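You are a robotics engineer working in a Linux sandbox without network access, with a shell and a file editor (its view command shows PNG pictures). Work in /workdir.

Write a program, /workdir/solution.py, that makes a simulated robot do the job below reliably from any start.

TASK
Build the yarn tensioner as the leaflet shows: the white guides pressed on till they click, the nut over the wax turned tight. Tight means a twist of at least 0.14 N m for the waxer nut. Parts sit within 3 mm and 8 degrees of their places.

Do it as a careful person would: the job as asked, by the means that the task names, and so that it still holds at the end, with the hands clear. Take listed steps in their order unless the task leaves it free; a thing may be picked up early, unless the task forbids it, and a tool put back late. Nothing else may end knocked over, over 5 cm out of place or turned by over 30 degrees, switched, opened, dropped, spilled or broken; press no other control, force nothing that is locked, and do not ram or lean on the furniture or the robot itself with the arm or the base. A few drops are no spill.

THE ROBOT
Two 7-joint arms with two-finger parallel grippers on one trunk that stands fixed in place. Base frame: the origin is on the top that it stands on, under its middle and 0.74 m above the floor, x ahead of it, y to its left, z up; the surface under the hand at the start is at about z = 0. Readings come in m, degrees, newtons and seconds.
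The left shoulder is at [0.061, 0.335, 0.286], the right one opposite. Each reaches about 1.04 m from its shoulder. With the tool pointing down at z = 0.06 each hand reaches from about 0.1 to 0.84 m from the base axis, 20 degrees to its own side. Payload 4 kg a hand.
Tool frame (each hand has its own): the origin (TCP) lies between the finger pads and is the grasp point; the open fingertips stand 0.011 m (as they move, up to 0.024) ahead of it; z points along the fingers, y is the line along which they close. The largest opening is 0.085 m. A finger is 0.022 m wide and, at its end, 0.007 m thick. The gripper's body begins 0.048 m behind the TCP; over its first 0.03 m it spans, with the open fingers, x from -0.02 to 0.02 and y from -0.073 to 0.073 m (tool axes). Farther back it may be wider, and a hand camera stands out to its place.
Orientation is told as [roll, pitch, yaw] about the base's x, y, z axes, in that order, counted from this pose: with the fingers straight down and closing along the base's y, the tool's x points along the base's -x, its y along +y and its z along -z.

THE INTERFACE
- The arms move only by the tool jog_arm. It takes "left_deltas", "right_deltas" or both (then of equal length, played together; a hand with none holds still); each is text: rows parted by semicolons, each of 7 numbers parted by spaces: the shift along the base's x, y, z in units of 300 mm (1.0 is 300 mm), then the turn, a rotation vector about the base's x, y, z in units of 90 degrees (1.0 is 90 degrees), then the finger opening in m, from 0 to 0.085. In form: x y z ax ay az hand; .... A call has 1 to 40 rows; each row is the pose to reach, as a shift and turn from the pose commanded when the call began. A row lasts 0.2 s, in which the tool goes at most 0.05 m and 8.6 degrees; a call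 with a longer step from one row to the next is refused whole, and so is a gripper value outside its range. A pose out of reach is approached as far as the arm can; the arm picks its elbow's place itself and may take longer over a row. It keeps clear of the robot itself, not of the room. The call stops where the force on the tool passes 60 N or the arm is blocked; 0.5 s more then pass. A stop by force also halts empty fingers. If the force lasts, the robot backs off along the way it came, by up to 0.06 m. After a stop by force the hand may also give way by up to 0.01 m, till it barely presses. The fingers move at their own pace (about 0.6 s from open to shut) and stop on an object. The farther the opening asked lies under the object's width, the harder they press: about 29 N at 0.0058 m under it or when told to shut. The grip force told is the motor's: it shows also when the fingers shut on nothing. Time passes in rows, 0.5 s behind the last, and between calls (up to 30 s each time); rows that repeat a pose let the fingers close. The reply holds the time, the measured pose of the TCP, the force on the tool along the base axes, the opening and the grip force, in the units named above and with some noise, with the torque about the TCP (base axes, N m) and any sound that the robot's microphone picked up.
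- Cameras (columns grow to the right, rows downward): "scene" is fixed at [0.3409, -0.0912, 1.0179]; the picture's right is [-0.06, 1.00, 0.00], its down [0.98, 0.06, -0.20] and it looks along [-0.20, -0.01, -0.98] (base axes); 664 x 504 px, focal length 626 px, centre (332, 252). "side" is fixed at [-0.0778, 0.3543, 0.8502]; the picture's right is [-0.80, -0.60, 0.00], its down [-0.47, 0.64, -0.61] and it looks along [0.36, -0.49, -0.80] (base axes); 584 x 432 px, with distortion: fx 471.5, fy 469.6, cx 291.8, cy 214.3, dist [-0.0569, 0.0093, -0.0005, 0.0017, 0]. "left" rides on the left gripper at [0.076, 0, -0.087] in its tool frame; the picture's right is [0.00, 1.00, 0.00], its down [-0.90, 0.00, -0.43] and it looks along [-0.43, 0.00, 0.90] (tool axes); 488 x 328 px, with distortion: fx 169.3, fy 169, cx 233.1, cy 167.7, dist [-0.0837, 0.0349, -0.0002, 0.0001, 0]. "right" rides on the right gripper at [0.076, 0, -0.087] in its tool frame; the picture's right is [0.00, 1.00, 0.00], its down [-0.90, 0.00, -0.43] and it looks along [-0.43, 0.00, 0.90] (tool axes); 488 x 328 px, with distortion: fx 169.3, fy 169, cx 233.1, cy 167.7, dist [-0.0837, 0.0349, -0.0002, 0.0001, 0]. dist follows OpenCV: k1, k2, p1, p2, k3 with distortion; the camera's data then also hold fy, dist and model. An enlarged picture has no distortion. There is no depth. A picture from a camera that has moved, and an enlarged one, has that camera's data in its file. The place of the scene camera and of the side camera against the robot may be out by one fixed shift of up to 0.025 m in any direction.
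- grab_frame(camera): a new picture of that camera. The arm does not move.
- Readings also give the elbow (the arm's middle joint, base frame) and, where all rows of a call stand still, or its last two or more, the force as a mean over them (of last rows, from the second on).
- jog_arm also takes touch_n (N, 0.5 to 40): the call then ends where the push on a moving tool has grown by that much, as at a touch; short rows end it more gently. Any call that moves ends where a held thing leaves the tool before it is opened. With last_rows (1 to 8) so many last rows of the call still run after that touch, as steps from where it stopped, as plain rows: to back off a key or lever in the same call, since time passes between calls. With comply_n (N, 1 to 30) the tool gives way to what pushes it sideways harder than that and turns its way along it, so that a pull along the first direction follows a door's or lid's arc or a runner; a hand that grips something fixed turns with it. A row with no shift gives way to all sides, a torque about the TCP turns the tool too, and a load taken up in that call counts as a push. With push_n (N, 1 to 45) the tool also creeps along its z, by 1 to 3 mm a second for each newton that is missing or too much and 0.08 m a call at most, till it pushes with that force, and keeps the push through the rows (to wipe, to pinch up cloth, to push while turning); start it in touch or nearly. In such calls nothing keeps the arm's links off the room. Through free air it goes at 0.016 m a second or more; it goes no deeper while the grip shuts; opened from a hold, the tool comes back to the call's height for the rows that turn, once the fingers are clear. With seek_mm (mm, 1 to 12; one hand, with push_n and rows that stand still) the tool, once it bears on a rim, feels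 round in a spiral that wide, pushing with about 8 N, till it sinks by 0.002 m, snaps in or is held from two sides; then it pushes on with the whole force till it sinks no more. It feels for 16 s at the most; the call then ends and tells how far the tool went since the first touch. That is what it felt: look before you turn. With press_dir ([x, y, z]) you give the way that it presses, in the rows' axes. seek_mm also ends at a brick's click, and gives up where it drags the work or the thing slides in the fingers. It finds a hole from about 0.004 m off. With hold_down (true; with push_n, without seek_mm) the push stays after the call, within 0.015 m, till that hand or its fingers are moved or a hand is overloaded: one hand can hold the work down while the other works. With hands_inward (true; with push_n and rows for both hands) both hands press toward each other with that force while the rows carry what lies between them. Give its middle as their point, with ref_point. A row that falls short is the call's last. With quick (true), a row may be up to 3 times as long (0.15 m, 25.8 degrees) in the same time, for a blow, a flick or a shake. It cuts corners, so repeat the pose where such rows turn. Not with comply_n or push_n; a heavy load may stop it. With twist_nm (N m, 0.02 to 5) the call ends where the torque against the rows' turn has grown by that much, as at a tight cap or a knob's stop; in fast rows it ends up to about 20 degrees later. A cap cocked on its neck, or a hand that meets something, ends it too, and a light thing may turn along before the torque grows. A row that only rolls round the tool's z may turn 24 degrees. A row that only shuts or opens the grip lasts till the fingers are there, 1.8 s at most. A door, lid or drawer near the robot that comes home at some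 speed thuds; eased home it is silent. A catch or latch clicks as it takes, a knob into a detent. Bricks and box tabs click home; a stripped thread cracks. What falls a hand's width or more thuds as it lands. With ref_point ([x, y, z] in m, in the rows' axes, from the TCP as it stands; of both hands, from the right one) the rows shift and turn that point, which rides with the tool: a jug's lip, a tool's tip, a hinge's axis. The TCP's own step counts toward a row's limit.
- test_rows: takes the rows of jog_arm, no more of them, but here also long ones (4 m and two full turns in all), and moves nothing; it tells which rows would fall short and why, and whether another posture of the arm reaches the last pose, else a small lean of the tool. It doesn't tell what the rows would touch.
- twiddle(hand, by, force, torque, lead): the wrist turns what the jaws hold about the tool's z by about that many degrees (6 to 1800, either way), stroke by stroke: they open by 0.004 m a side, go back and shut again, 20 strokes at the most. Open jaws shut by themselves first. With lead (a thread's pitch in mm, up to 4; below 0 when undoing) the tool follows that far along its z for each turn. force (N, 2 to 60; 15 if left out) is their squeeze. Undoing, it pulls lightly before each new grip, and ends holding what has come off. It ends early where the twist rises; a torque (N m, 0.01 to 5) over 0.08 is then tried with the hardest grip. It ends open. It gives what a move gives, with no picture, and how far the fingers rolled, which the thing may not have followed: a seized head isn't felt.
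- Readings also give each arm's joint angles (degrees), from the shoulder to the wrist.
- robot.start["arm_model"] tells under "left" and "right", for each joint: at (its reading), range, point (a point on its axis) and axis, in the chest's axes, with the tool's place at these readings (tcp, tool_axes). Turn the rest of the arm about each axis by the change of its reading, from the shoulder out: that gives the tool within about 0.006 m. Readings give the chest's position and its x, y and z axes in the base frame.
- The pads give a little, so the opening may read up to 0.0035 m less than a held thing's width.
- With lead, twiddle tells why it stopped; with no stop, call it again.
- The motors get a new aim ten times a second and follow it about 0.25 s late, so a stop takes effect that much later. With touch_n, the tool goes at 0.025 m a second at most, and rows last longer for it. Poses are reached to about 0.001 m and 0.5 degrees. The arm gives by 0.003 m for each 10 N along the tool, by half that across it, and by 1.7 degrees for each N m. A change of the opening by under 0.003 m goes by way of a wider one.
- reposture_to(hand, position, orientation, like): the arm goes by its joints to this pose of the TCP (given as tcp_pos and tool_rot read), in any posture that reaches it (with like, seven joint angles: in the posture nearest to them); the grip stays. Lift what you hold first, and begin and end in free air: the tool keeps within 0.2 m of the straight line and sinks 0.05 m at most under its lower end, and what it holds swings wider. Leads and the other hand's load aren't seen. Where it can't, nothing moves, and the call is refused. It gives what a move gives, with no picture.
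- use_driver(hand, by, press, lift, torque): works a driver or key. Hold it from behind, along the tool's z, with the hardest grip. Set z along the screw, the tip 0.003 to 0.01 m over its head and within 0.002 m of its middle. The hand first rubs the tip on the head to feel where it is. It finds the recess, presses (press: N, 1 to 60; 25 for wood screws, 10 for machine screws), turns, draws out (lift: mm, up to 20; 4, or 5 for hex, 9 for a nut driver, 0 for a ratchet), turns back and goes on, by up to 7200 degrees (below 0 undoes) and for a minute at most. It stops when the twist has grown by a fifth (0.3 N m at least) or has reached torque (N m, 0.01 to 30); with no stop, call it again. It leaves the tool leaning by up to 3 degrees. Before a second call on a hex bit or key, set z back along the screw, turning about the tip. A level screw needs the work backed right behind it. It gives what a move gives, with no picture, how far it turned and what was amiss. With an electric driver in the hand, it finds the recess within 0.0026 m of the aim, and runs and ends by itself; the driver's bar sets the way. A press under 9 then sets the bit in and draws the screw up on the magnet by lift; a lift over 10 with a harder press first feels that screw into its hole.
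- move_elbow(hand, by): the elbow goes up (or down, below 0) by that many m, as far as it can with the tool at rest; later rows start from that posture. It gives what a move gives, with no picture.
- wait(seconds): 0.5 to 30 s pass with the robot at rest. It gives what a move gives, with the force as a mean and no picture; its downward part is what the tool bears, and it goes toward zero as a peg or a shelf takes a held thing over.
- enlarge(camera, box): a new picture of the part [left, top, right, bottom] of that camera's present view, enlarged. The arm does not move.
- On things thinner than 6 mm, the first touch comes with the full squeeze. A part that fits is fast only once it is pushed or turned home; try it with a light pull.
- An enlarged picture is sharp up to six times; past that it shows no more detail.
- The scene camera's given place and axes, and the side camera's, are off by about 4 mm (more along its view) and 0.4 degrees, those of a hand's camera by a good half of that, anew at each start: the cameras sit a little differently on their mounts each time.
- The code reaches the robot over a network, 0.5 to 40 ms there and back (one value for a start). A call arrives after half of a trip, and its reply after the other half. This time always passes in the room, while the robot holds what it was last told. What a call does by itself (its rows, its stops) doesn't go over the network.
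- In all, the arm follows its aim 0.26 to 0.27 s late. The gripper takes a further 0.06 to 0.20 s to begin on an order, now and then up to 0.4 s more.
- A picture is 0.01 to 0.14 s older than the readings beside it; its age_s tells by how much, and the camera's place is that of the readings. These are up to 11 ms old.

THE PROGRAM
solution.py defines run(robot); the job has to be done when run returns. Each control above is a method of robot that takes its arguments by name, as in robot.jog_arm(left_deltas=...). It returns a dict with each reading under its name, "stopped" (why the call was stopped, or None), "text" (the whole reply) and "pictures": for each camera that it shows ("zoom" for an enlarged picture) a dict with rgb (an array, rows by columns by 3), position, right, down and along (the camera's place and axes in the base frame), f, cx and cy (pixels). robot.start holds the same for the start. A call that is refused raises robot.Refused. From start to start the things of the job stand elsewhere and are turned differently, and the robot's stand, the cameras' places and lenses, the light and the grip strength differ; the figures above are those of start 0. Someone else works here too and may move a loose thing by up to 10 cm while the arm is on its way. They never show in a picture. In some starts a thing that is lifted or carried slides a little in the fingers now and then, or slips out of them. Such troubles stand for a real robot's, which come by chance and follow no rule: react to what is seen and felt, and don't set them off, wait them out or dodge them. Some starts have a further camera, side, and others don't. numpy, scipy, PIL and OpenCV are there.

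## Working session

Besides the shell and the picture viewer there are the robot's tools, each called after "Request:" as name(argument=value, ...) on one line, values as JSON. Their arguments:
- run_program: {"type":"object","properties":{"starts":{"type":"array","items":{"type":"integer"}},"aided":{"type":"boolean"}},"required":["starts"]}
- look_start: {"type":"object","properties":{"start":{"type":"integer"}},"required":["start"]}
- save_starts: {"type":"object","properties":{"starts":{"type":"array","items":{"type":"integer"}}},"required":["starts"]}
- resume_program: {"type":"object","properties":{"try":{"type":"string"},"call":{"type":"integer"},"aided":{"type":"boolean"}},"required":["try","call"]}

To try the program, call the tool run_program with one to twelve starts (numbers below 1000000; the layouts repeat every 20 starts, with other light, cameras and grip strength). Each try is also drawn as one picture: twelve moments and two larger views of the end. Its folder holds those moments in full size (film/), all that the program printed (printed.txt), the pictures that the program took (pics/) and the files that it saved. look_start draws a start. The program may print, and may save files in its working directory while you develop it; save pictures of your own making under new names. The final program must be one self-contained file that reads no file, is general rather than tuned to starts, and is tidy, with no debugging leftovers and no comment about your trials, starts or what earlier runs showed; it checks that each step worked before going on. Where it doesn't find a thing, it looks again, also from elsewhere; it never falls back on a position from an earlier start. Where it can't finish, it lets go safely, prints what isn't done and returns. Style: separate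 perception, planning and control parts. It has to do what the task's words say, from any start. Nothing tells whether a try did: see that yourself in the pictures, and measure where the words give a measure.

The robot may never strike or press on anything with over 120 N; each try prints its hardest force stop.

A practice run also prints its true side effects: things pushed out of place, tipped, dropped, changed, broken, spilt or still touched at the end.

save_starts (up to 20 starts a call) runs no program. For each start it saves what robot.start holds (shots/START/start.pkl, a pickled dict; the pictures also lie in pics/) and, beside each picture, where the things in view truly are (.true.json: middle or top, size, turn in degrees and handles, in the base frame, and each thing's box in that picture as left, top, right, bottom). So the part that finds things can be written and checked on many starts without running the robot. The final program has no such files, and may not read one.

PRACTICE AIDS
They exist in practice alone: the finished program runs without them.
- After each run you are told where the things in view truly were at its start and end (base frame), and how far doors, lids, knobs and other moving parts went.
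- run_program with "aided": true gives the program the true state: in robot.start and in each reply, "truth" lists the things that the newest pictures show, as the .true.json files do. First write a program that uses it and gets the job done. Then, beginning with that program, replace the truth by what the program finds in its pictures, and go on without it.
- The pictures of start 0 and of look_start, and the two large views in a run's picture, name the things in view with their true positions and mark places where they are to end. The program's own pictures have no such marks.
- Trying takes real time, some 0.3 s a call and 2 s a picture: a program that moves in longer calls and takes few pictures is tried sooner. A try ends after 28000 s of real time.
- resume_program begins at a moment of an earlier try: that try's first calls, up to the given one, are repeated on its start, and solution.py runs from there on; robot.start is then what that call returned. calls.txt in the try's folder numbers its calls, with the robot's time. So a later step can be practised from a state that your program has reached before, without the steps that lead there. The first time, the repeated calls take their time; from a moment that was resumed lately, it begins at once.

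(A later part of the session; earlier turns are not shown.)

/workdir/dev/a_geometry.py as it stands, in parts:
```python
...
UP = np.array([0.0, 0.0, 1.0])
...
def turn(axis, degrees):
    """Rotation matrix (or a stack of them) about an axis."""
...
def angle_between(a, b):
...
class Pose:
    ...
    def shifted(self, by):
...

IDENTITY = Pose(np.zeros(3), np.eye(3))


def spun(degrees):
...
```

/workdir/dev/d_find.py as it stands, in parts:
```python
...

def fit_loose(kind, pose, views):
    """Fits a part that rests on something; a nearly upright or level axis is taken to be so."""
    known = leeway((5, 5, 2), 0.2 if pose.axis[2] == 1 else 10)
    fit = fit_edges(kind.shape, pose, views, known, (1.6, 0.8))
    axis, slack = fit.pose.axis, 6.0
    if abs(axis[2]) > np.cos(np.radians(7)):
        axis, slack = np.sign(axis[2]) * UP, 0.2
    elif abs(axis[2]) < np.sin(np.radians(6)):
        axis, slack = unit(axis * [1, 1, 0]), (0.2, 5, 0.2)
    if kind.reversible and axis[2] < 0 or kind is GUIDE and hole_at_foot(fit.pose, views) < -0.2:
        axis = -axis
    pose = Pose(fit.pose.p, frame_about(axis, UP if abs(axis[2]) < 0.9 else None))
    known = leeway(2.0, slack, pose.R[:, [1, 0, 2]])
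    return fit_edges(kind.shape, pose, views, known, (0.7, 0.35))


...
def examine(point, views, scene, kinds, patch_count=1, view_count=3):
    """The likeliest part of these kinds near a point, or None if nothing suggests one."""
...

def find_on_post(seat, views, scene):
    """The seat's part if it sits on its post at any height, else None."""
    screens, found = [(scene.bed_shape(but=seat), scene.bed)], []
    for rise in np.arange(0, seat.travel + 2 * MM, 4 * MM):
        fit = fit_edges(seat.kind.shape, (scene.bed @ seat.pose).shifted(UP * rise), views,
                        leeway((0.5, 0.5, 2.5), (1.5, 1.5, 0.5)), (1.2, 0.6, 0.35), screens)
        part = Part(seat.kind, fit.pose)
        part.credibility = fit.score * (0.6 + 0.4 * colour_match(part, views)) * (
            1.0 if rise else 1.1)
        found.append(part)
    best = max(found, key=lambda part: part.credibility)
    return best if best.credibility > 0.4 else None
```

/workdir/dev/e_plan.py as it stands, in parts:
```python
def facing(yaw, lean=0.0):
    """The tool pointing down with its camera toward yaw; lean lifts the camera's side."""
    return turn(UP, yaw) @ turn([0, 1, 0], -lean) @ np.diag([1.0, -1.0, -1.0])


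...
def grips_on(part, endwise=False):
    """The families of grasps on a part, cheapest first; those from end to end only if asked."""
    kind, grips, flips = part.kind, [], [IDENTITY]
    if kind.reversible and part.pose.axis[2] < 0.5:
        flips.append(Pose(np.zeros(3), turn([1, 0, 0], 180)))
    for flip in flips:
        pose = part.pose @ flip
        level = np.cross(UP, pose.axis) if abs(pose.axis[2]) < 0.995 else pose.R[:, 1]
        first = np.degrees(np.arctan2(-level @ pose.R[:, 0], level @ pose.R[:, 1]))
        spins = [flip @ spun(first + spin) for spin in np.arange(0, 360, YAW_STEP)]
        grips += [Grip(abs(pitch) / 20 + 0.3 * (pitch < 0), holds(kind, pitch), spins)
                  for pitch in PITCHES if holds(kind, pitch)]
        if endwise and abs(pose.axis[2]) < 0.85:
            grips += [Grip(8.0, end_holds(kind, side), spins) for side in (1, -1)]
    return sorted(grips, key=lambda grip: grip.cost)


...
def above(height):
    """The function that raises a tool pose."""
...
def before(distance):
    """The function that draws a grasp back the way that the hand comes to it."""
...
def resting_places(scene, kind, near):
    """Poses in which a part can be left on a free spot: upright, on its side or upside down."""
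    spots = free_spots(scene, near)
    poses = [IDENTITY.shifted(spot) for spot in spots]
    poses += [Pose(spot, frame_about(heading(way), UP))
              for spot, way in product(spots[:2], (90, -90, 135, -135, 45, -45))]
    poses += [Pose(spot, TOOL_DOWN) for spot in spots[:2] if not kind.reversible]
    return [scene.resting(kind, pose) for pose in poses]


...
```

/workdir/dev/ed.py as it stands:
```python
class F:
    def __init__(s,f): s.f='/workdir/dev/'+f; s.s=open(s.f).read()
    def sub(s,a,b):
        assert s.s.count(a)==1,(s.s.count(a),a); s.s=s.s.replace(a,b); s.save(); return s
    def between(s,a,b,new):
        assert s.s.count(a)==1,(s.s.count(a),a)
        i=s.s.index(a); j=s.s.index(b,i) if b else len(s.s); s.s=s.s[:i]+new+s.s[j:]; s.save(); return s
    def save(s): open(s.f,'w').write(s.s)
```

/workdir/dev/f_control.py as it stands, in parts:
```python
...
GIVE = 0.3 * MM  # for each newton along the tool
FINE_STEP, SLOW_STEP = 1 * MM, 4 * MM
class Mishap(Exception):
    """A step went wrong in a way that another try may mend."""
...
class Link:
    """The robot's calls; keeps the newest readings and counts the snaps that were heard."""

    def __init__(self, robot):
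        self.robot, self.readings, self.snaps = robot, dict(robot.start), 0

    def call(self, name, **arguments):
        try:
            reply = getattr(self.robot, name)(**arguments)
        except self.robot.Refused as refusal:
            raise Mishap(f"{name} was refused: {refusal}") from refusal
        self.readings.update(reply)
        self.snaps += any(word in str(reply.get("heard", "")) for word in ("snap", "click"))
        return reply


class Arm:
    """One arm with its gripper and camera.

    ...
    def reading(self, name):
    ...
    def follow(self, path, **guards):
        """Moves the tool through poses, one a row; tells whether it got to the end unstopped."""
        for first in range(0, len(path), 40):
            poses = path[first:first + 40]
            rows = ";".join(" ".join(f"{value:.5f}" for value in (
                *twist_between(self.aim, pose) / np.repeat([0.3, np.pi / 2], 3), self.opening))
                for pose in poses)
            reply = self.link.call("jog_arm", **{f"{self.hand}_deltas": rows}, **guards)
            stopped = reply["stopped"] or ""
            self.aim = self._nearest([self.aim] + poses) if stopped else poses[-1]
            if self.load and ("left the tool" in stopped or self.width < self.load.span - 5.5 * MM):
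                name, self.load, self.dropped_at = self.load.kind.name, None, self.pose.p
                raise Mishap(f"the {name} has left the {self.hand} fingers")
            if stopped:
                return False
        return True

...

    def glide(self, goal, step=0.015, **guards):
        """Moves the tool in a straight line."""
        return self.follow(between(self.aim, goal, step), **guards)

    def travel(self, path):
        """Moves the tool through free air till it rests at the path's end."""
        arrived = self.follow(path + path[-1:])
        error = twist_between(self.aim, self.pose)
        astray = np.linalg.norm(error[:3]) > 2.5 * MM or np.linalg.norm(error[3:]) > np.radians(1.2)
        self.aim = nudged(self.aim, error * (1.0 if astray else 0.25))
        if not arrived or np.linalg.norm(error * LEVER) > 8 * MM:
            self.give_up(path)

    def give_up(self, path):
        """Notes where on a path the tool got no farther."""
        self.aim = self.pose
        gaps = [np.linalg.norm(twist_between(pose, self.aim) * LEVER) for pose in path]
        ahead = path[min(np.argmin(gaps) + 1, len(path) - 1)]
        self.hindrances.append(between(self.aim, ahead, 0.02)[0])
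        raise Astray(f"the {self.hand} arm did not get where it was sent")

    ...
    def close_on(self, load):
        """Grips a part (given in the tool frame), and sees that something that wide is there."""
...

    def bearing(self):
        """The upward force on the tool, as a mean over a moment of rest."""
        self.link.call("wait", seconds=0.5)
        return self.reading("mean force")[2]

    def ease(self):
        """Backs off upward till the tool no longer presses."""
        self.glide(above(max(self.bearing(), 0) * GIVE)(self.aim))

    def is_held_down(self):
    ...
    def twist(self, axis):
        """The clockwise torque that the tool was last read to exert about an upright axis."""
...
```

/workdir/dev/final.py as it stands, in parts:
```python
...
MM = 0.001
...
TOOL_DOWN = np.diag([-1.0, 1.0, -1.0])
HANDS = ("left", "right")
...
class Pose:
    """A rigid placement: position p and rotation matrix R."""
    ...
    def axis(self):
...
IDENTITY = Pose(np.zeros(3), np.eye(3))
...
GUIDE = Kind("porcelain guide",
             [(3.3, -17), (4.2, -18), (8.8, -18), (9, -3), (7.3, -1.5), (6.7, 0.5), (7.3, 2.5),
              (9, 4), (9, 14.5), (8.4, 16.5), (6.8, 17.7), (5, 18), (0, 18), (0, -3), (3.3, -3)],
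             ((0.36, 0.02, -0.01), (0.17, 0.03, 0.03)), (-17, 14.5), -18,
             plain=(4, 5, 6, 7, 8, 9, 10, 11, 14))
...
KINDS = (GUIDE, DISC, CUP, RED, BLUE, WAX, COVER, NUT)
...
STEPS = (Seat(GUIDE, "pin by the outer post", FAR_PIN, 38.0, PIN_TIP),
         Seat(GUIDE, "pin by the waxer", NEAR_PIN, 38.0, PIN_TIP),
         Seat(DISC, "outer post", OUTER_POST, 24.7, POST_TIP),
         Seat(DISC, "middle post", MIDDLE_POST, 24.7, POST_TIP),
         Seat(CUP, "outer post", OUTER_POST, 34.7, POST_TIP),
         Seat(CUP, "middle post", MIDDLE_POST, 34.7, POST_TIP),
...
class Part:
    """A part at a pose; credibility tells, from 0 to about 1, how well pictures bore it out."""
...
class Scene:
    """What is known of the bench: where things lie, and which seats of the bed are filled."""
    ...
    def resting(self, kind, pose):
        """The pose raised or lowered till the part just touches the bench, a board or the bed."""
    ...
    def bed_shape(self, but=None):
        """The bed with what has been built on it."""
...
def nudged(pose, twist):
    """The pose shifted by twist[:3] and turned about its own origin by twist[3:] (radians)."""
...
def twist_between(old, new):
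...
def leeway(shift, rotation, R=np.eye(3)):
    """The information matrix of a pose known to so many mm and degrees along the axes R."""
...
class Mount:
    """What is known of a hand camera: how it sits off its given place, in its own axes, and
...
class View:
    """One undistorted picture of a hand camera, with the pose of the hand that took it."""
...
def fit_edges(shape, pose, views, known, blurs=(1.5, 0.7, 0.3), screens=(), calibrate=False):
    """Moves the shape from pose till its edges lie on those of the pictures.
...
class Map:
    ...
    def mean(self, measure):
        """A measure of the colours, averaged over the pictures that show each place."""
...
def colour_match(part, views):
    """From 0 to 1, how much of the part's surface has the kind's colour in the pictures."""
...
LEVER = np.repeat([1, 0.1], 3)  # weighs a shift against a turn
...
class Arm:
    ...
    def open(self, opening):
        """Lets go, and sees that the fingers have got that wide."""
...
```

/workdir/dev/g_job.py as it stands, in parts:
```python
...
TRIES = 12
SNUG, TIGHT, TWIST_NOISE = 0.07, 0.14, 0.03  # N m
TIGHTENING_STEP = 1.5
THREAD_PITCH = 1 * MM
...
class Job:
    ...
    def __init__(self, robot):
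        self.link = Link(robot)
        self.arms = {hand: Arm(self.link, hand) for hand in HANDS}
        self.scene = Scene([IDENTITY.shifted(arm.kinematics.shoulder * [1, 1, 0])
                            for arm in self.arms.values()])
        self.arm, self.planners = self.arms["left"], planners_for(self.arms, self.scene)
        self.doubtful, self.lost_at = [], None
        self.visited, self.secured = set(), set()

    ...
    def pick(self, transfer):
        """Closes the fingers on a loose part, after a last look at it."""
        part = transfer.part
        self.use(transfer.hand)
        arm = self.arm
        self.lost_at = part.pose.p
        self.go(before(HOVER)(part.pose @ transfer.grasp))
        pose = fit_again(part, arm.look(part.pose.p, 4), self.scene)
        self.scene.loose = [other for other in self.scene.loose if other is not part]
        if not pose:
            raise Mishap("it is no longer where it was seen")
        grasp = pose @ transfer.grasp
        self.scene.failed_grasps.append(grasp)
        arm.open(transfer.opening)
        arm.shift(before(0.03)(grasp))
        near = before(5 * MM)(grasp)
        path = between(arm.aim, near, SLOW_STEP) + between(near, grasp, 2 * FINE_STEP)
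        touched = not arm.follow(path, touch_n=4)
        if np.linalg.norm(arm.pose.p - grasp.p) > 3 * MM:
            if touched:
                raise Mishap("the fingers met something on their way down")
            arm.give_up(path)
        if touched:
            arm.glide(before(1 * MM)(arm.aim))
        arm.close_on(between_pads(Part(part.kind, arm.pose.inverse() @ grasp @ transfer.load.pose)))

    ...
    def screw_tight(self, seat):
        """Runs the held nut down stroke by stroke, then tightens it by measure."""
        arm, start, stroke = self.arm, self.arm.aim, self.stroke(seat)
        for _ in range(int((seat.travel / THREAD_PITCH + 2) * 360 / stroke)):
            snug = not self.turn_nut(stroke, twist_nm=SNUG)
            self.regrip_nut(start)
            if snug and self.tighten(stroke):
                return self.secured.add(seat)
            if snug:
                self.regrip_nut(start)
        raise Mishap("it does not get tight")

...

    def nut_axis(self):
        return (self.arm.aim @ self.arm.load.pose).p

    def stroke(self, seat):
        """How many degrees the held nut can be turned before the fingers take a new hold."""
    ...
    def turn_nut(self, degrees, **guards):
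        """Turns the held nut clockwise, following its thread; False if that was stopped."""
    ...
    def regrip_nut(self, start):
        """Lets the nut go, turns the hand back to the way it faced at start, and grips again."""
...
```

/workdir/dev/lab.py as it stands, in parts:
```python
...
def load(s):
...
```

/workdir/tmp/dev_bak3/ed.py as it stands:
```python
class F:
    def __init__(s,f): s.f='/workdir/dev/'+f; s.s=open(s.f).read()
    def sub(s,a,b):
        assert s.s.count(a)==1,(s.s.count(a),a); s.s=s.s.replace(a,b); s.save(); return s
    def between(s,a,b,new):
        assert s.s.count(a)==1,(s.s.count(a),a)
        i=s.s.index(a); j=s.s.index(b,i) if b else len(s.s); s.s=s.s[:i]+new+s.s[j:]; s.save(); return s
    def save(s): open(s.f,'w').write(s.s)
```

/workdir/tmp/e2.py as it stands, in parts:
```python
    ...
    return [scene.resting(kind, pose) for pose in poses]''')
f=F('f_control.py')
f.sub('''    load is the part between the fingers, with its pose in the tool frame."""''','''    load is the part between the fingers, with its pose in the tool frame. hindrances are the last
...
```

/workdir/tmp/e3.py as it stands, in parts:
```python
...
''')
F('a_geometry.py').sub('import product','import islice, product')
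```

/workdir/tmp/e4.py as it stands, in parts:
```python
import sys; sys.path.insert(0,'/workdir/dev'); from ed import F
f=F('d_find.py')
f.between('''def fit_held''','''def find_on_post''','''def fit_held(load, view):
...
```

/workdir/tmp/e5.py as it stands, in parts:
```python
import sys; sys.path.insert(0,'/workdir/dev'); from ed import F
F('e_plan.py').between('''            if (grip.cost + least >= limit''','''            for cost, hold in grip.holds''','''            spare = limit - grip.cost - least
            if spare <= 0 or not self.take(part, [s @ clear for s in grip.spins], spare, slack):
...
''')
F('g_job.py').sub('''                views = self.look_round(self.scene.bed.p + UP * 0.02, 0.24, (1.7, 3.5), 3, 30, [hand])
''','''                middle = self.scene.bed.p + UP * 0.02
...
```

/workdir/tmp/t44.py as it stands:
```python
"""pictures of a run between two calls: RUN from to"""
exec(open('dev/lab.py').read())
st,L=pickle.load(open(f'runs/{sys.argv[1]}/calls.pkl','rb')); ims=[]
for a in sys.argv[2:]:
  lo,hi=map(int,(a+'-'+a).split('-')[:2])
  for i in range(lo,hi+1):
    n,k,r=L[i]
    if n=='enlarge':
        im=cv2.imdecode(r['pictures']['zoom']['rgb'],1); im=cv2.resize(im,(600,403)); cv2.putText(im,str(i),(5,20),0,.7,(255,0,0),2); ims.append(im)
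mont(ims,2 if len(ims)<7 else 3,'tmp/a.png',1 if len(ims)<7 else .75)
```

```bash
cd /workdir/dev; cp -r /workdir/dev /workdir/tmp/dev_bak4; python - <<'E'
from ed import F
f=F('f_control.py')
f.sub('''    """The robot's calls; keeps the newest readings and counts the snaps that were heard."""

    def __init__(self, robot):
        self.robot, self.readings, self.snaps = robot, dict(robot.start), 0
''','''    """The robot's calls; keeps the newest readings and counts the snaps that were heard."""

    def __init__(self, robot):
        self.robot, self.readings, self.snaps = robot, dict(robot.start), 0
        self.arms = {hand: Arm(self, hand) for hand in HANDS}
''')
f.sub('''for word in ("snap", "click"))
        return reply
''','''for word in ("snap", "click"))
        if reply.get("stopped"):  # A stop makes both arms hold the poses that they are in.
            for arm in self.arms.values():
                arm.aim = arm.pose
        return reply
''')
f.between('''            poses = path[first:first + 40]''','''    def glide(''','''            start, poses = self.aim, path[first:first + 40]
            rows = ";".join(" ".join(f"{value:.5f}" for value in (
                *twist_between(start, pose) / np.repeat([0.3, np.pi / 2], 3), self.opening))
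                for pose in poses)
            reply = self.link.call("jog_arm", **{f"{self.hand}_deltas": rows}, **guards)
            stopped, short = reply["stopped"] or "", "out of reach" in reply["text"]
            self.aim = self.pose if stopped or short else poses[-1]
            if "on the row's line" in stopped:
                self.aim = self._nearest([start] + poses)
            if self.load and ("left the tool" in stopped or self.width < self.load.span - 5.5 * MM):
                name, self.load, self.dropped_at = self.load.kind.name, None, self.pose.p
                raise Mishap(f"the {name} has left the {self.hand} fingers")
            if short:
                self.give_up(path)
            if stopped:
                return False
        return True

    def _nearest(self, path):
        """The pose on a path that the stopped tool has got to."""
        measured = self.pose
        return min((nudged(a, twist_between(a, b) * share) for a, b in zip(path, path[1:])
                    for share in np.linspace(0, 1, 17)),
                   key=lambda pose: np.linalg.norm(twist_between(pose, measured) * LEVER))

''')
f.between('''        error = twist_between(self.aim, self.pose)
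        astray''','''    def give_up''','''        error = twist_between(self.aim, self.pose)
        if not arrived or np.linalg.norm(error * LEVER) > 12 * MM:
            self.give_up(path)
        self.aim = nudged(self.aim, 0.1 * error)

''')
f.sub('''    def bearing(self):
        """The upward force on the tool, as a mean over a moment of rest."""
        self.link.call("wait", seconds=0.5)
        return self.reading("mean force")[2]

    def ease(self):
        """Backs off upward till the tool no longer presses."""
        self.glide(above(max(self.bearing(), 0) * GIVE)(self.aim))
''','''    def rest(self):
        """Lets a moment pass, for fresh readings."""
        self.link.call("wait", seconds=0.5)

    def ease(self):
        """Backs off upward till the tool no longer presses."""
        self.rest()
        self.glide(above(max(self.reading("mean force")[2], 0) * GIVE)(self.aim))
''')
g=F('g_job.py')
g.sub('''        self.arms = {hand: Arm(self.link, hand) for hand in HANDS}
''','''        self.arms = self.link.arms
''')
g.between('''        path = between(arm.aim, near, SLOW_STEP)''','''        arm.close_on(between_pads''','''        path = between(arm.aim, near, SLOW_STEP) + between(near, grasp, 2 * FINE_STEP)
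        if not arm.follow(path, touch_n=4):
            if np.linalg.norm(arm.aim.p - grasp.p) > 3 * MM:
                raise Mishap("the fingers met something on their way down")
            arm.glide(before(1 * MM)(arm.aim))
''')
g.between('''        arm, start, stroke = self.arm, self.arm.aim, self.stroke(seat)''','''    def nut_axis''','''        start, stroke, reserve = self.arm.aim, self.stroke(seat), TWIST_RESERVE
        for _ in range(int((seat.travel / THREAD_PITCH + 2) * 360 / stroke)):
            snug = not self.turn_nut(stroke, twist_nm=SNUG)
            self.regrip_nut(start)
            if snug and self.tighten(stroke, reserve):
                return self.secured.add(seat)
            if snug:
                reserve = max(0.6 * reserve, 0.3 * TWIST_RESERVE)
                self.regrip_nut(start)
        raise Mishap("it does not get tight")

    def tighten(self, room, reserve):
        """Turns the snug nut on in small steps; tells whether it has got tight.

        While the twist seems to be over tight by the reserve, it is read again and again, till
        its mean is tight beyond the noise. The twist dips where the pads slip over a corner."""
        for _ in np.arange(TIGHTENING_STEP, min(room, 70), TIGHTENING_STEP):
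            self.turn_nut(TIGHTENING_STEP)
            twists = [self.arm.twist(self.nut_axis())]
            while np.mean(twists) > TIGHT + reserve:
                if len(twists) > 3 and (np.mean(twists) - TIGHT
                                        > 4 * TWIST_NOISE / np.sqrt(len(twists))):
                    return True
                self.arm.rest()
                twists.append(self.arm.twist(self.nut_axis()))
        return False

''')
g.sub('SNUG, TIGHT, TWIST_NOISE = 0.07, 0.14, 0.03  # N m','SNUG, TIGHT, TWIST_RESERVE, TWIST_NOISE = 0.07, 0.14, 0.05, 0.03  # N m')
E
grep -n "bearing()" *_*.py; ls ../tmp/close_013*; ps aux | grep t45 | head -3
```

```text
../tmp/close_013_start41.pkl
../tmp/close_013_start43.pkl
../tmp/close_013_start44.pkl
../tmp/close_013_start45.pkl
../tmp/close_013_start48.pkl
../tmp/close_013_start50.pkl
../tmp/close_013_start52.pkl
../tmp/close_013_start53.pkl
../tmp/close_013_start54.pkl
../tmp/close_013_start55.pkl
../tmp/close_013_start56.pkl
../tmp/close_013_start59.pkl
agent     6545  0.0  0.0   4320  2596 ?        S    04:18   0:00 grep t45
```

```bash
cd /workdir; python tmp/t44.py 013_start41 161 163 172 186; sed -n '/left the left/,$p' runs/013_start41/log.txt | head -70 | cut -c1-220
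```

```text
 277.1 #151    ! lift the steel disc has left the left fingers
 277.1 #151   > recover 
 279.8 #153   > search  [332.2 191.9  82.7]
 289.8 #160    = find_parts  (9s)
 289.8 #160      loose 
              brass cup<[217.1  28.4   3.6] z[-0.  0.  1.] x0.0>c0.72 
              waxer nut<[ 478.6 -325.1   15.3] z[-0. -0.  1.] x-0.0>c0.70 
              wax roll<[ 490.2 -101.     8.4] z[-0. -0.  1.] x0.0>c0.70 
              brass cup<[479.1  40.7   3.4] z[ 0.03 -0.01  1.  ] x0.1>c0.69 
              steel disc<[429.2 437.7   4.7] z[-0.01  0.04  1.  ] x0.0>c0.68 
              red weight<[491.6 359.   15.9] z[-0. -0.  1.] x-0.0>c0.68 
              blue weight<[240.6 430.8  10.8] z[0. 0. 1.] x-0.0>c0.65 
              wax cover<[ 310. -210.   10.] z[0.02 0.45 0.89] x-93.2>c0.53 
              steel disc<[333.3 149.6   3.4] z[-0.04  0.12  0.99] x0.3>c0.63 
   doubt ['[396.1 -64.   19.7]', '[304.9 -59.   24.5]', '[533.2 145.2  19.2]', '[538.9  15.2  15.4]']
 289.8 #160   > look_closely  [333.3 149.6   3.4]
 304.9 #164   = look_closely steel disc<[333.5 151.    2. ] z[0. 0. 1.] x0.0>c0.53 
 304.9 #164   = plan_fitting T(left p0 g<[ 0.   0.  18.9] z[ 0.  0. -1.] x-90.0> o56 goal<[344.   52.6  42.8] z[-0.  0. -1.] x-89.7> c2.3) 
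 304.9 #164   > pick  T(left p0 g<[ 0.   0.  18.9] z[ 0.  0. -1.] x-90.0> o56 goal<[344.   52.6  42.8] z[-0.  0. -1.] x-89.7> c2.3)
 310.5 #166    = fit_again <[333.1 149.1   1.4] z[ 0. -0.  1.] x0.0> 
 313.1 #169       . jog_arm {'touch_n': 4} [333.  148.9  20.2] F [-0.4, 0.3, 0.8] M [0.03, 0.01, 0.0] R [-0.1, -0.1, 90.0]  w 0.0564 0.1   
 316.8 #170   > lift 
 316.8 #171       . jog_arm {'touch_n': 8} [334.2 148.4  33.3] F [0.6, -0.4, -0.1] M [-0.02, -0.01, -0.01] R [0.0, -0.1, 90.0]  w 0.0395 33.9   
 319.4 #173    = fit_held steel disc<[-1.9  1.5 16.8] z[-0.04 -0.   -1.  ] x0.0>c0.62 
 319.4 #173   > thread  the steel disc on the outer post
 322.3 #175    = fit_bed fit<[343.9  -9.9  -0.9] z[ 0. -0.  1.] x-89.9>s0.75 
 323.8 #177    = fit_held steel disc<[-2.3  1.2 16.9] z[-0.03 -0.   -1.  ] x0.0>c0.64 
 323.8 #178    = fit_bed fit<[343.9  -9.5  -0.7] z[ 0. -0.  1.] x-89.9>s0.70 
 323.8 #178    > lower  the steel disc on the outer post <[345.1  49.7  40.9] z[-0.    0.03 -1.  ] x-89.8> 0.0006
 325.7 #180        . jog_arm {'touch_n': 5} [345.3  50.   71.4] F [0.1, 0.6, -0.2] M [0.03, 0.03, 0.02] R [0.0, -1.8, 90.2]  w 0.0395 33.7   
 328.4 #181        . jog_arm {'touch_n': 7} [345.   50.2  50.2] F [0.5, -0.2, 0.3] M [0.01, 0.01, 0.0] R [0.0, -1.7, 90.2]  w 0.0395 33.5 stopped in row 13 (left hand): the force on the tool changed by as much as was ask
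 331.6 #181    = lower True 
 335.0 #183   > check  the steel disc on the outer post
 338.1 #187    = fit_bed fit<[343.8  -8.8  -1.2] z[ 0. -0.  1.] x-89.9>s0.64 
 338.1 #187    = find_on_post steel disc<[343.9  52.9  31.6] z[-0.    0.01  1.  ] x-89.9>c0.58 
 338.1 #187   = check steel disc<[343.9  52.9  31.6] z[-0.    0.01  1.  ] x-89.9>c0.58 
 338.1 #187   = plan_fitting T(left p0 g<[ 0.   0.  18.9] z[ 0.  0. -1.] x15.0> o56 goal<[343.8  53.1  43.2] z[-0.  0. -1.] x-89.9> c2.3) 
 338.1 #187   > pick  T(left p0 g<[ 0.   0.  18.9] z[ 0.  0. -1.] x15.0> o56 goal<[343.8  53.1  43.2] z[-0.  0. -1.] x-89.9> c2.3)
 341.1 #189    = fit_again <[343.7  52.7  31.8] z[-0.    0.01  1.  ] x-89.9> 
 343.6 #192       . jog_arm {'touch_n': 4} [343.8  54.1  51. ] F [0.4, -0.3, 0.0] M [0.0, 0.0, -0.01] R [0.0, 0.5, 105.3]  w 0.0564 0.0   
 347.1 #193   > lift 
 347.1 #194       . jog_arm {'touch_n': 8} [344.5  53.8  62.5] F [-0.8, 2.2, -2.5] M [0.05, 0.01, 0.0] R [0.0, 0.3, 105.0]  w 0.0392 29.9   
 349.8 #196    = fit_held steel disc<[ 1.   0.6 18.6] z[-0.01 -0.   -1.  ] x0.2>c0.64 
 349.8 #196   > thread  the steel disc on the outer post
 351.4 #198    = fit_bed fit<[343.7  -9.5  -1.4] z[ 0. -0.  1.] x-90.0>s0.75 
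 353.0 #200    = fit_held steel disc<[ 1.5  0.8 19.1] z[-0.01 -0.01 -1.  ] x0.2>c0.64 
 353.0 #201    = fit_bed fit<[343.9  -9.4  -1.2] z[ 0. -0.  1.] x-90.0>s0.71 
 353.0 #201    > lower  the steel disc on the outer post <[344.7  53.9  43. ] z[ 0.    0.01 -1.  ] x-89.7> 0.0006
 354.8 #203        . jog_arm {'touch_n': 5} [345.1  54.8  73.5] F [-0.5, -0.1, 0.0] M [0.02, 0.04, 0.03] R [-0.3, -0.6, 90.1]  w 0.0392 30.0   
 357.4 #204        . jog_arm {'touch_n': 7} [344.8  53.9  51. ] F [-0.6, -0.2, 0.1] M [-0.04, 0.0, -0.01] R [-0.3, -0.6, 90.1]  w 0.0392 29.7 stopped in row 15 (left hand): the force on the tool changed by as much as was
 360.9 #204    = lower True 
 364.2 #206   > check  the steel disc on the outer post
 367.1 #210    = fit_bed fit<[343.7  -8.5  -1.3] z[ 0.   -0.01  1.  ] x-89.9>s0.64 
 367.1 #210    = find_on_post steel disc<[343.7  53.3  31.6] z[-0.    0.01  1.  ] x-89.9>c0.58 
 367.1 #210   = check steel disc<[343.7  53.3  31.6] z[-0.    0.01  1.  ] x-89.9>c0.58 
 367.1 #210   = plan_fitting T(left p0 g<[ 0.   0.  18.9] z[ 0.  0. -1.] x15.0> o56 goal<[343.7  53.4  43.2] z[-0.    0.01 -1.  ] x-89.9> c2.3) 
 367.1 #210   > pick  T(left p0 g<[ 0.   0.  18.9] z[ 0.  0. -1.] x15.0> o56 goal<[343.7  53.4  43.2] z[-0.    0.01 -1.  ] x-89.9> c2.3)
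 370.1 #212    = fit_again <[343.6  52.7  31.7] z[-0.    0.01  1.  ] x-89.9> 
 372.6 #215       . jog_arm {'touch_n': 4} [343.3  53.1  50.2] F [0.6, -0.3, 0.4] M [0.01, 0.0, 0.0] R [0.0, 0.5, 104.9]  w 0.0559 0.0   
 376.9 #216   > lift 
 376.9 #217       . jog_arm {'touch_n': 8} [344.   53.4  62.8] F [0.8, 0.4, 1.5] M [-0.02, -0.01, 0.02] R [-0.1, 0.5, 104.9]  w 0.0398 34.3   
 379.5 #219    = fit_held steel disc<[ 0.2  0.9 18.6] z[-0.01 -0.   -1.  ] x-0.2>c0.65 
 379.5 #219   > thread  the steel disc on the outer post
 381.2 #221    = fit_bed fit<[343.6  -9.4  -1.3] z[ 0. -0.  1.] x-90.0>s0.75 
 382.7 #223    = fit_held steel disc<[ 0.3  1.2 18. ] z[-0.01 -0.   -1.  ] x-0.2>c0.65 
 382.7 #224    = fit_bed fit<[343.7  -9.2  -1.1] z[ 0. -0.  1.] x-89.9>s0.72 
 382.7 #224    > lower  the steel disc on the outer post <[344.9  52.8  41.9] z[ 0.    0.02 -1.  ] x-90.1> 0.0006
 384.5 #226        . jog_arm {'touch_n': 5} [344.8  52.6  72.3] F [0.9, 1.0, 0.0] M [0.03, -0.02, 0.03] R [0.3, -1.0, 89.8]  w 0.0398 35.0   
 387.0 #227        . jog_arm {'touch_n': 7} [345.6  52.8  50.7] F [0.2, 1.0, -0.2] M [0.0, -0.02, 0.01] R [0.3, -1.0, 89.8]  w 0.0398 34.1 stopped in row 15 (left hand): the force on the tool changed by as much as was as
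 390.5 #227    = lower True 
```

View /workdir/tmp/a.png

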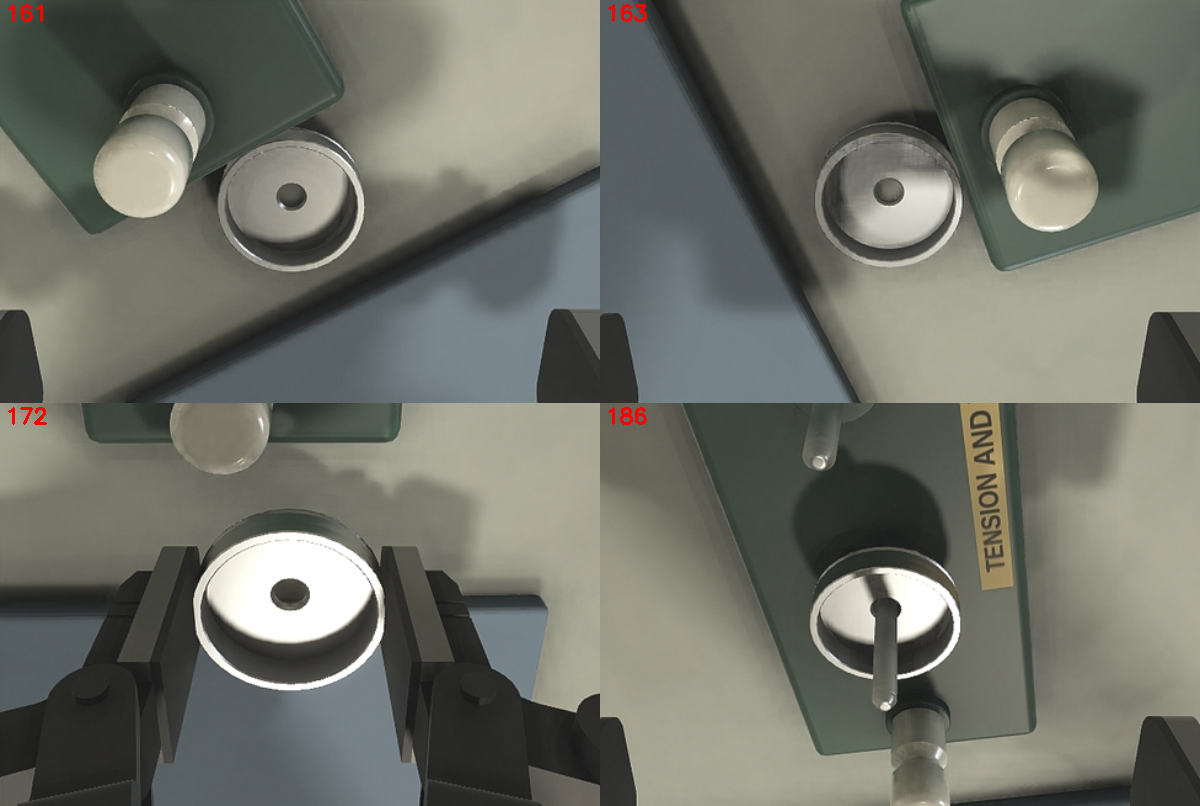

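```bash
cd /workdir; cat > tmp/closelab.py <<'E'
exec(open('dev/lab.py').read())
BYNAME={k.name:k for k in KINDS}
def tool_of(r,h): return Pose(np.array(r[h+'_tcp_pos']),Rotation.from_euler('xyz',r[h+'_tool_rot'],degrees=True).as_matrix()@TOOL_DOWN)
def view_at(L,i,mount):
    n,k,r=L[i]; h=k['camera']; j=i
    while isinstance(L[j][2],str) or h+'_tcp_pos' not in L[j][2]: j-=1
    q=L[j][2]; p=dict(r['pictures']['zoom']); p['rgb']=cv2.imdecode(p['rgb'],1)
    return View(p,mount,tool_of(q,h),q[h+'_gripper_width'])
def scene_from(d):
    P=lambda p:p and Pose(*p)
    return Scene([P(f) for f in d['feet']],P(d['leaflet']),P(d['bed']),[P(b) for b in d['boards']],[Part(BYNAME[n],P(p),c) for n,p,c in d['loose']],[STEPS[i] for i in d['built']])
def entries(pattern='tmp/close_*.pkl'):
    for f in sorted(glob.glob(pattern)):
        run=f.split('close_')[1][:-4]; st,L=pickle.load(open(f'runs/{run}/calls.pkl','rb'))
        for e in pickle.load(open(f,'rb')):
            m=Mount(error=e['err'],bench=e['bench'])
            yield run,e,[view_at(L,i,m) for i in range(*e['calls']) if L[i][0]=='enlarge'],scene_from(e['scene']),L,m
E
cat > tmp/t55.py <<'E'
exec(open('tmp/closelab.py').read())
for run,e,views,scene,L,m in entries():
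    if not e['res']: print(run,e['calls'],None); continue
    kind=BYNAME[e['res'][0]]; pose=Pose(*e['res'][1])
    if kind.reversible: continue
    out=[]
    for flip in (IDENTITY,Pose(np.zeros(3),TOOL_DOWN)):
        p=pose@flip; p=scene.resting(kind,p) if abs(p.axis[2])>.99 else p
        f=fit_edges(kind.shape,p,views,leeway(2.,.2),(1.6,.8,.7,.35)); part=Part(kind,f.pose)
        out.append(f'{f.score:.2f} z{f.pose.p[2]*1e3:5.1f} col{colour_match(part,views):.2f}')
    print(run[-2:],e['calls'],NK[kind],f'az{pose.axis[2]:.2f}',*out,sep=' | ')
E
OMP_NUM_THREADS=1 python tmp/t55.py | sort -t'|' -k3,3 -s
```

```text
43 | (224, 228) | cup | az1.00 | 0.79 z  3.4 col0.74 | 0.56 z  0.5 col0.82
43 | (252, 256) | cup | az1.00 | 0.78 z  2.9 col0.69 | 0.55 z  0.5 col0.79
44 | (185, 190) | cup | az1.00 | 0.78 z  3.6 col0.48 | 0.56 z  2.8 col0.58
44 | (214, 218) | cup | az1.00 | 0.78 z  3.8 col0.52 | 0.61 z  4.9 col0.57
45 | (205, 209) | cup | az1.00 | 0.73 z  5.3 col0.71 | 0.61 z  6.4 col0.83
45 | (235, 241) | cup | az1.00 | 0.73 z 14.2 col0.71 | 0.50 z 11.9 col0.78
48 | (207, 212) | cup | az1.00 | 0.76 z 15.1 col0.72 | 0.51 z 12.4 col0.81
48 | (227, 231) | cup | az1.00 | 0.74 z 15.7 col0.71 | 0.51 z 12.8 col0.78
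48 | (255, 259) | cup | az1.00 | 0.76 z  6.1 col0.64 | 0.50 z  3.5 col0.72
48 | (277, 281) | cup | az1.00 | 0.78 z  6.3 col0.73 | 0.55 z  3.8 col0.81
50 | (193, 197) | cup | az1.00 | 0.76 z 13.5 col0.60 | 0.48 z 10.7 col0.68
50 | (221, 225) | cup | az1.00 | 0.75 z  4.6 col0.71 | 0.64 z  4.7 col0.77
52 | (207, 211) | cup | az1.00 | 0.73 z  2.3 col0.67 | 0.49 z -0.7 col0.76
52 | (234, 245) | cup | az0.90 | 0.74 z 12.7 col0.76 | 0.61 z 13.4 col0.78
52 | (260, 268) | cup | az0.90 | 0.76 z 12.6 col0.73 | 0.62 z 13.5 col0.80
53 | (189, 193) | cup | az1.00 | 0.77 z  4.3 col0.69 | 0.59 z  1.1 col0.78
53 | (217, 221) | cup | az1.00 | 0.75 z  4.0 col0.69 | 0.57 z  0.6 col0.79
54 | (207, 211) | cup | az1.00 | 0.78 z  3.7 col0.73 | 0.54 z  1.1 col0.81
54 | (234, 238) | cup | az1.00 | 0.78 z  3.5 col0.71 | 0.54 z  1.1 col0.79
55 | (189, 193) | cup | az1.00 | 0.77 z  6.8 col0.69 | 0.54 z  3.8 col0.78
55 | (216, 220) | cup | az1.00 | 0.77 z  6.7 col0.71 | 0.55 z  3.7 col0.80
56 | (196, 204) | cup | az0.94 | 0.72 z  8.6 col0.72 | 0.59 z  9.4 col0.77
56 | (227, 231) | cup | az1.00 | 0.76 z  1.0 col0.68 | 0.57 z  0.3 col0.77
59 | (184, 188) | cup | az1.00 | 0.79 z 13.4 col0.73 | 0.53 z 11.0 col0.83
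59 | (213, 221) | cup | az0.90 | 0.73 z 11.9 col0.71 | 0.57 z 12.6 col0.73
41 | (136, 141) | disc | az1.00 | 0.72 z 12.7 col0.73 | 0.40 z 11.2 col0.75
41 | (160, 164) | disc | az1.00 | 0.54 z  2.0 col0.75 | 0.79 z  4.1 col0.57
43 | (169, 173) | disc | az1.00 | 0.70 z  3.2 col0.80 | 0.38 z  1.7 col0.83
43 | (197, 201) | disc | az1.00 | 0.72 z 12.1 col0.81 | 0.41 z 10.4 col0.84
44 | (128, 133) | disc | az1.00 | 0.76 z  3.3 col0.71 | 0.45 z  3.8 col0.75
44 | (156, 162) | disc | az1.00 | 0.78 z  3.3 col0.62 | 0.45 z  2.1 col0.64
45 | (147, 151) | disc | az1.00 | 0.69 z  6.3 col0.83 | 0.38 z  4.4 col0.87
45 | (174, 181) | disc | az1.00 | 0.65 z 14.4 col0.82 | 0.37 z 14.9 col0.82
48 | (146, 150) | disc | az1.00 | 0.71 z  6.3 col0.81 | 0.42 z  5.2 col0.93
48 | (173, 184) | disc | az0.96 | 0.69 z 11.9 col0.80 | 0.43 z 12.2 col0.84
50 | (133, 142) | disc | az0.95 | 0.72 z 11.0 col0.74 | 0.37 z  9.7 col0.79
50 | (166, 170) | disc | az1.00 | 0.77 z  4.9 col0.82 | 0.46 z  3.9 col0.95
52 | (130, 135) | disc | az1.00 | 0.70 z  2.3 col0.82 | 0.37 z  2.6 col0.85
52 | (146, 151) | disc | az1.00 | 0.68 z  2.5 col0.79 | 0.40 z  3.0 col0.81
52 | (175, 184) | disc | az0.96 | 0.58 z  9.4 col0.81 | 0.42 z  9.0 col0.87
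53 | (126, 130) | disc | az1.00 | 0.72 z  4.5 col0.79 | 0.45 z  3.5 col0.92
53 | (157, 166) | disc | az0.95 | 0.74 z 10.5 col0.74 | 0.43 z  9.7 col0.79
54 | (152, 157) | disc | az1.00 | 0.72 z  4.1 col0.80 | 0.42 z  3.4 col0.84
54 | (180, 184) | disc | az1.00 | 0.69 z  4.2 col0.76 | 0.39 z  4.7 col0.81
55 | (126, 130) | disc | az1.00 | 0.64 z  4.8 col0.79 | 0.44 z  5.6 col0.80
55 | (153, 163) | disc | az0.89 | 0.74 z 15.0 col0.80 | 0.47 z 14.9 col0.80
56 | (138, 142) | disc | az1.00 | 0.71 z  0.8 col0.80 | 0.36 z  1.1 col0.80
56 | (165, 173) | disc | az0.96 | 0.67 z  7.6 col0.79 | 0.41 z  8.5 col0.80
59 | (126, 130) | disc | az1.00 | 0.67 z  5.0 col0.78 | 0.38 z  5.5 col0.81
59 | (154, 158) | disc | az1.00 | 0.75 z 12.6 col0.74 | 0.43 z 10.9 col0.78
41 | (68, 73) | guide | az1.00 | 0.70 z 18.4 col0.71 | 0.50 z 16.4 col0.66
41 | (105, 111) | guide | az1.00 | 0.61 z 16.9 col0.70 | 0.45 z 14.8 col0.65
43 | (68, 73) | guide | az1.00 | 0.73 z 16.4 col0.76 | 0.48 z 14.4 col0.72
43 | (107, 111) | guide | az1.00 | 0.65 z 16.5 col0.79 | 0.46 z 14.3 col0.73
43 | (138, 144) | guide | az1.00 | 0.50 z 17.3 col0.76 | 0.39 z 15.5 col0.73
44 | (68, 72) | guide | az1.00 | 0.68 z 16.3 col0.72 | 0.47 z 14.2 col0.67
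44 | (97, 103) | guide | az1.00 | 0.67 z 25.5 col0.63 | 0.52 z 23.5 col0.57
45 | (66, 73) | guide | az1.00 | 0.70 z 19.2 col0.84 | 0.48 z 16.9 col0.80
45 | (99, 103) | guide | az1.00 | 0.73 z 19.3 col0.88 | 0.48 z 17.0 col0.85
45 | (117, 121) | guide | az1.00 | 0.72 z 19.4 col0.88 | 0.51 z 17.1 col0.86
48 | (67, 73) | guide | az1.00 | 0.77 z 29.5 col0.76 | 0.50 z 27.4 col0.71
48 | (99, 103) | guide | az1.00 | 0.64 z 19.5 col0.64 | 0.47 z 17.6 col0.61
50 | (67, 76) | guide | az0.57 | 0.76 z 17.7 col0.85 | 0.52 z 17.4 col0.82
50 | (104, 108) | guide | az1.00 | 0.75 z 26.6 col0.78 | 0.49 z 24.5 col0.73
52 | (68, 73) | guide | az1.00 | 0.53 z 18.0 col0.78 | 0.43 z 16.2 col0.74
52 | (98, 105) | guide | az1.00 | 0.77 z 24.6 col0.81 | 0.50 z 22.5 col0.78
53 | (64, 70) | guide | az1.00 | 0.72 z 18.5 col0.81 | 0.44 z 16.5 col0.77
53 | (96, 101) | guide | az1.00 | 0.72 z 17.1 col0.81 | 0.45 z 15.0 col0.77
54 | (67, 72) | guide | az1.00 | 0.61 z 18.6 col0.76 | 0.44 z 16.7 col0.71
54 | (97, 103) | guide | az1.00 | 0.75 z 16.8 col0.80 | 0.50 z 14.8 col0.75
55 | (66, 70) | guide | az1.00 | 0.70 z 19.1 col0.88 | 0.44 z 17.1 col0.86
55 | (95, 101) | guide | az1.00 | 0.74 z 18.7 col0.87 | 0.49 z 16.6 col0.84
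56 | (67, 73) | guide | az1.00 | 0.67 z 23.7 col0.71 | 0.50 z 22.5 col0.67
56 | (106, 112) | guide | az1.00 | 0.51 z 15.6 col0.79 | 0.40 z 14.0 col0.77
59 | (65, 71) | guide | az1.00 | 0.72 z 27.0 col0.74 | 0.53 z 25.2 col0.71
59 | (97, 101) | guide | az1.00 | 0.74 z 17.8 col0.88 | 0.48 z 15.5 col0.86
43 | (397, 401) | nut | az1.00 | 0.74 z  7.7 col0.88 | 0.42 z 12.2 col0.92
44 | (359, 363) | nut | az1.00 | 0.75 z 15.0 col0.72 | 0.46 z 19.6 col0.79
45 | (389, 393) | nut | az1.00 | 0.75 z 17.4 col0.80 | 0.43 z 21.9 col0.82
48 | (430, 434) | nut | az1.00 | 0.75 z 17.8 col0.82 | 0.43 z 22.4 col0.86
50 | (369, 373) | nut | az1.00 | 0.75 z  7.2 col0.85 | 0.45 z 11.7 col0.87
52 | (412, 416) | nut | az1.00 | 0.73 z  5.0 col0.86 | 0.41 z  9.6 col0.89
53 | (359, 368) | nut | az0.68 | 0.76 z 10.8 col0.80 | 0.45 z 13.8 col0.79
54 | (384, 388) | nut | az1.00 | 0.76 z  7.2 col0.92 | 0.44 z 11.8 col0.94
55 | (357, 366) | nut | az0.72 | 0.72 z 11.6 col0.80 | 0.45 z 14.9 col0.74
56 | (371, 378) | nut | az1.00 | 0.49 z  4.6 col0.84 | 0.30 z  9.8 col0.88
59 | (359, 363) | nut | az1.00 | 0.73 z  7.5 col0.87 | 0.41 z 11.9 col0.89
59 | (379, 383) | nut | az1.00 | 0.72 z  7.5 col0.76 | 0.40 z 12.0 col0.77
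```

```bash
cd /workdir/dev; python - <<'E'
from ed import F
a=F('a_geometry.py')
a.sub('''IDENTITY = Pose(np.zeros(3), np.eye(3))
''','''IDENTITY = Pose(np.zeros(3), np.eye(3))
FLIP = Pose(np.zeros(3), np.diag([1.0, -1.0, -1.0]))
''')
d=F('d_find.py')
d.sub('''def fit_loose(kind, pose, views):''','''def right_way_round(kind, fit, views, known, screens=()):
    """The fit, or one with the part's ends swapped if that shows more of its outline."""
    if kind.reversible or kind is GUIDE:
        return fit
    flipped = fit_edges(kind.shape, fit.pose @ FLIP, views, known, (1.6, 0.7, 0.35), screens)
    return flipped if flipped.score > fit.score + 0.02 else fit


def fit_loose(kind, pose, views):''')
d.sub('''    return fit_edges(kind.shape, pose, views, known, (0.7, 0.35))
''','''    fit = fit_edges(kind.shape, pose, views, known, (0.7, 0.35))
    return right_way_round(kind, fit, views, known)
''')
d.between('''def find_on_post''',None,'''def find_on_post(seat, views, scene):
    """The seat's part if it sits on its post, at any height and either way up, else None."""
    screens, found = [(scene.bed_shape(but=seat), scene.bed)], []
    known = leeway((0.5, 0.5, 2.5), (1.5, 1.5, 0.5))
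    for rise in np.arange(0, seat.travel + 2 * MM, 4 * MM):
        fit = fit_edges(seat.kind.shape, (scene.bed @ seat.pose).shifted(UP * rise), views, known,
                        (1.2, 0.6, 0.35), screens)
        colour = colour_match(Part(seat.kind, fit.pose), views)
        found.append((fit.score * (0.6 + 0.4 * colour) * (1.0 if rise else 1.1), fit))
    credibility, fit = max(found, key=lambda item: item[0])
    fit = right_way_round(seat.kind, fit, views, known, screens)
    return Part(seat.kind, fit.pose, credibility) if credibility > 0.4 else None
''')
e=F('e_plan.py')
e.sub('''flips.append(Pose(np.zeros(3), turn([1, 0, 0], 180)))''','''flips.append(FLIP)''')
e.sub('''@ np.diag([1.0, -1.0, -1.0])''','''@ FLIP.R''')
e.sub('''poses += [Pose(spot, TOOL_DOWN) for''','''poses += [FLIP.shifted(spot) for''')
E
cat > ../tmp/t56.py <<'E'
exec(open('tmp/closelab.py').read())
for run,e,views,scene,L,m in entries():
    if int(run[-2:])%2!=int(sys.argv[1]): continue
    kinds=[k for k in KINDS if any(s.kind is k and s not in scene.built for s in STEPS)]
    t=time.time(); part=examine(e['point'],views[:2],scene,kinds,2)
    if len(views)>2 and part: part=examine(part.pose.p,views,scene,kinds,3,4)
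    old=e['res']; same=part and old and part.kind.name==old[0] and np.linalg.norm(part.pose.p-old[1][0])<1e-3 and angle_between(part.pose.axis,old[1][1][:,2])<3
    if not same: print(run,e['calls'],old and (old[0],old[1][0]*1e3,old[1][1][:,2],old[2]),'->',part and (part.kind.name,part.pose.p*1e3,part.pose.axis,part.credibility),flush=True)
E
cd ..; export OMP_NUM_THREADS=1; (time python tmp/t56.py 0) > tmp/o0.txt 2>&1 & python tmp/t56.py 1 > tmp/o1.txt 2>&1; wait; cat tmp/o0.txt tmp/o1.txt
```

```text
real	3m28.302s
user	3m25.261s
sys	0m0.560s
013_start41 (160, 164) ('steel disc', array([333.45, 151.03,   1.95]), array([0., 0., 1.]), np.float64(0.5273323571511422)) -> ('steel disc', array([333.18, 151.17,   4.09]), array([-0., -0., -1.]), np.float64(0.5928793558635843))
013_start55 (126, 130) ('steel disc', array([174.03, 300.47,   4.72]), array([0., 0., 1.]), np.float64(0.6348535123823302)) -> ('steel disc', array([173.93, 300.63,   4.36]), array([ 0.07, -0.01,  1.  ]), np.float64(0.6449377248638134))
```

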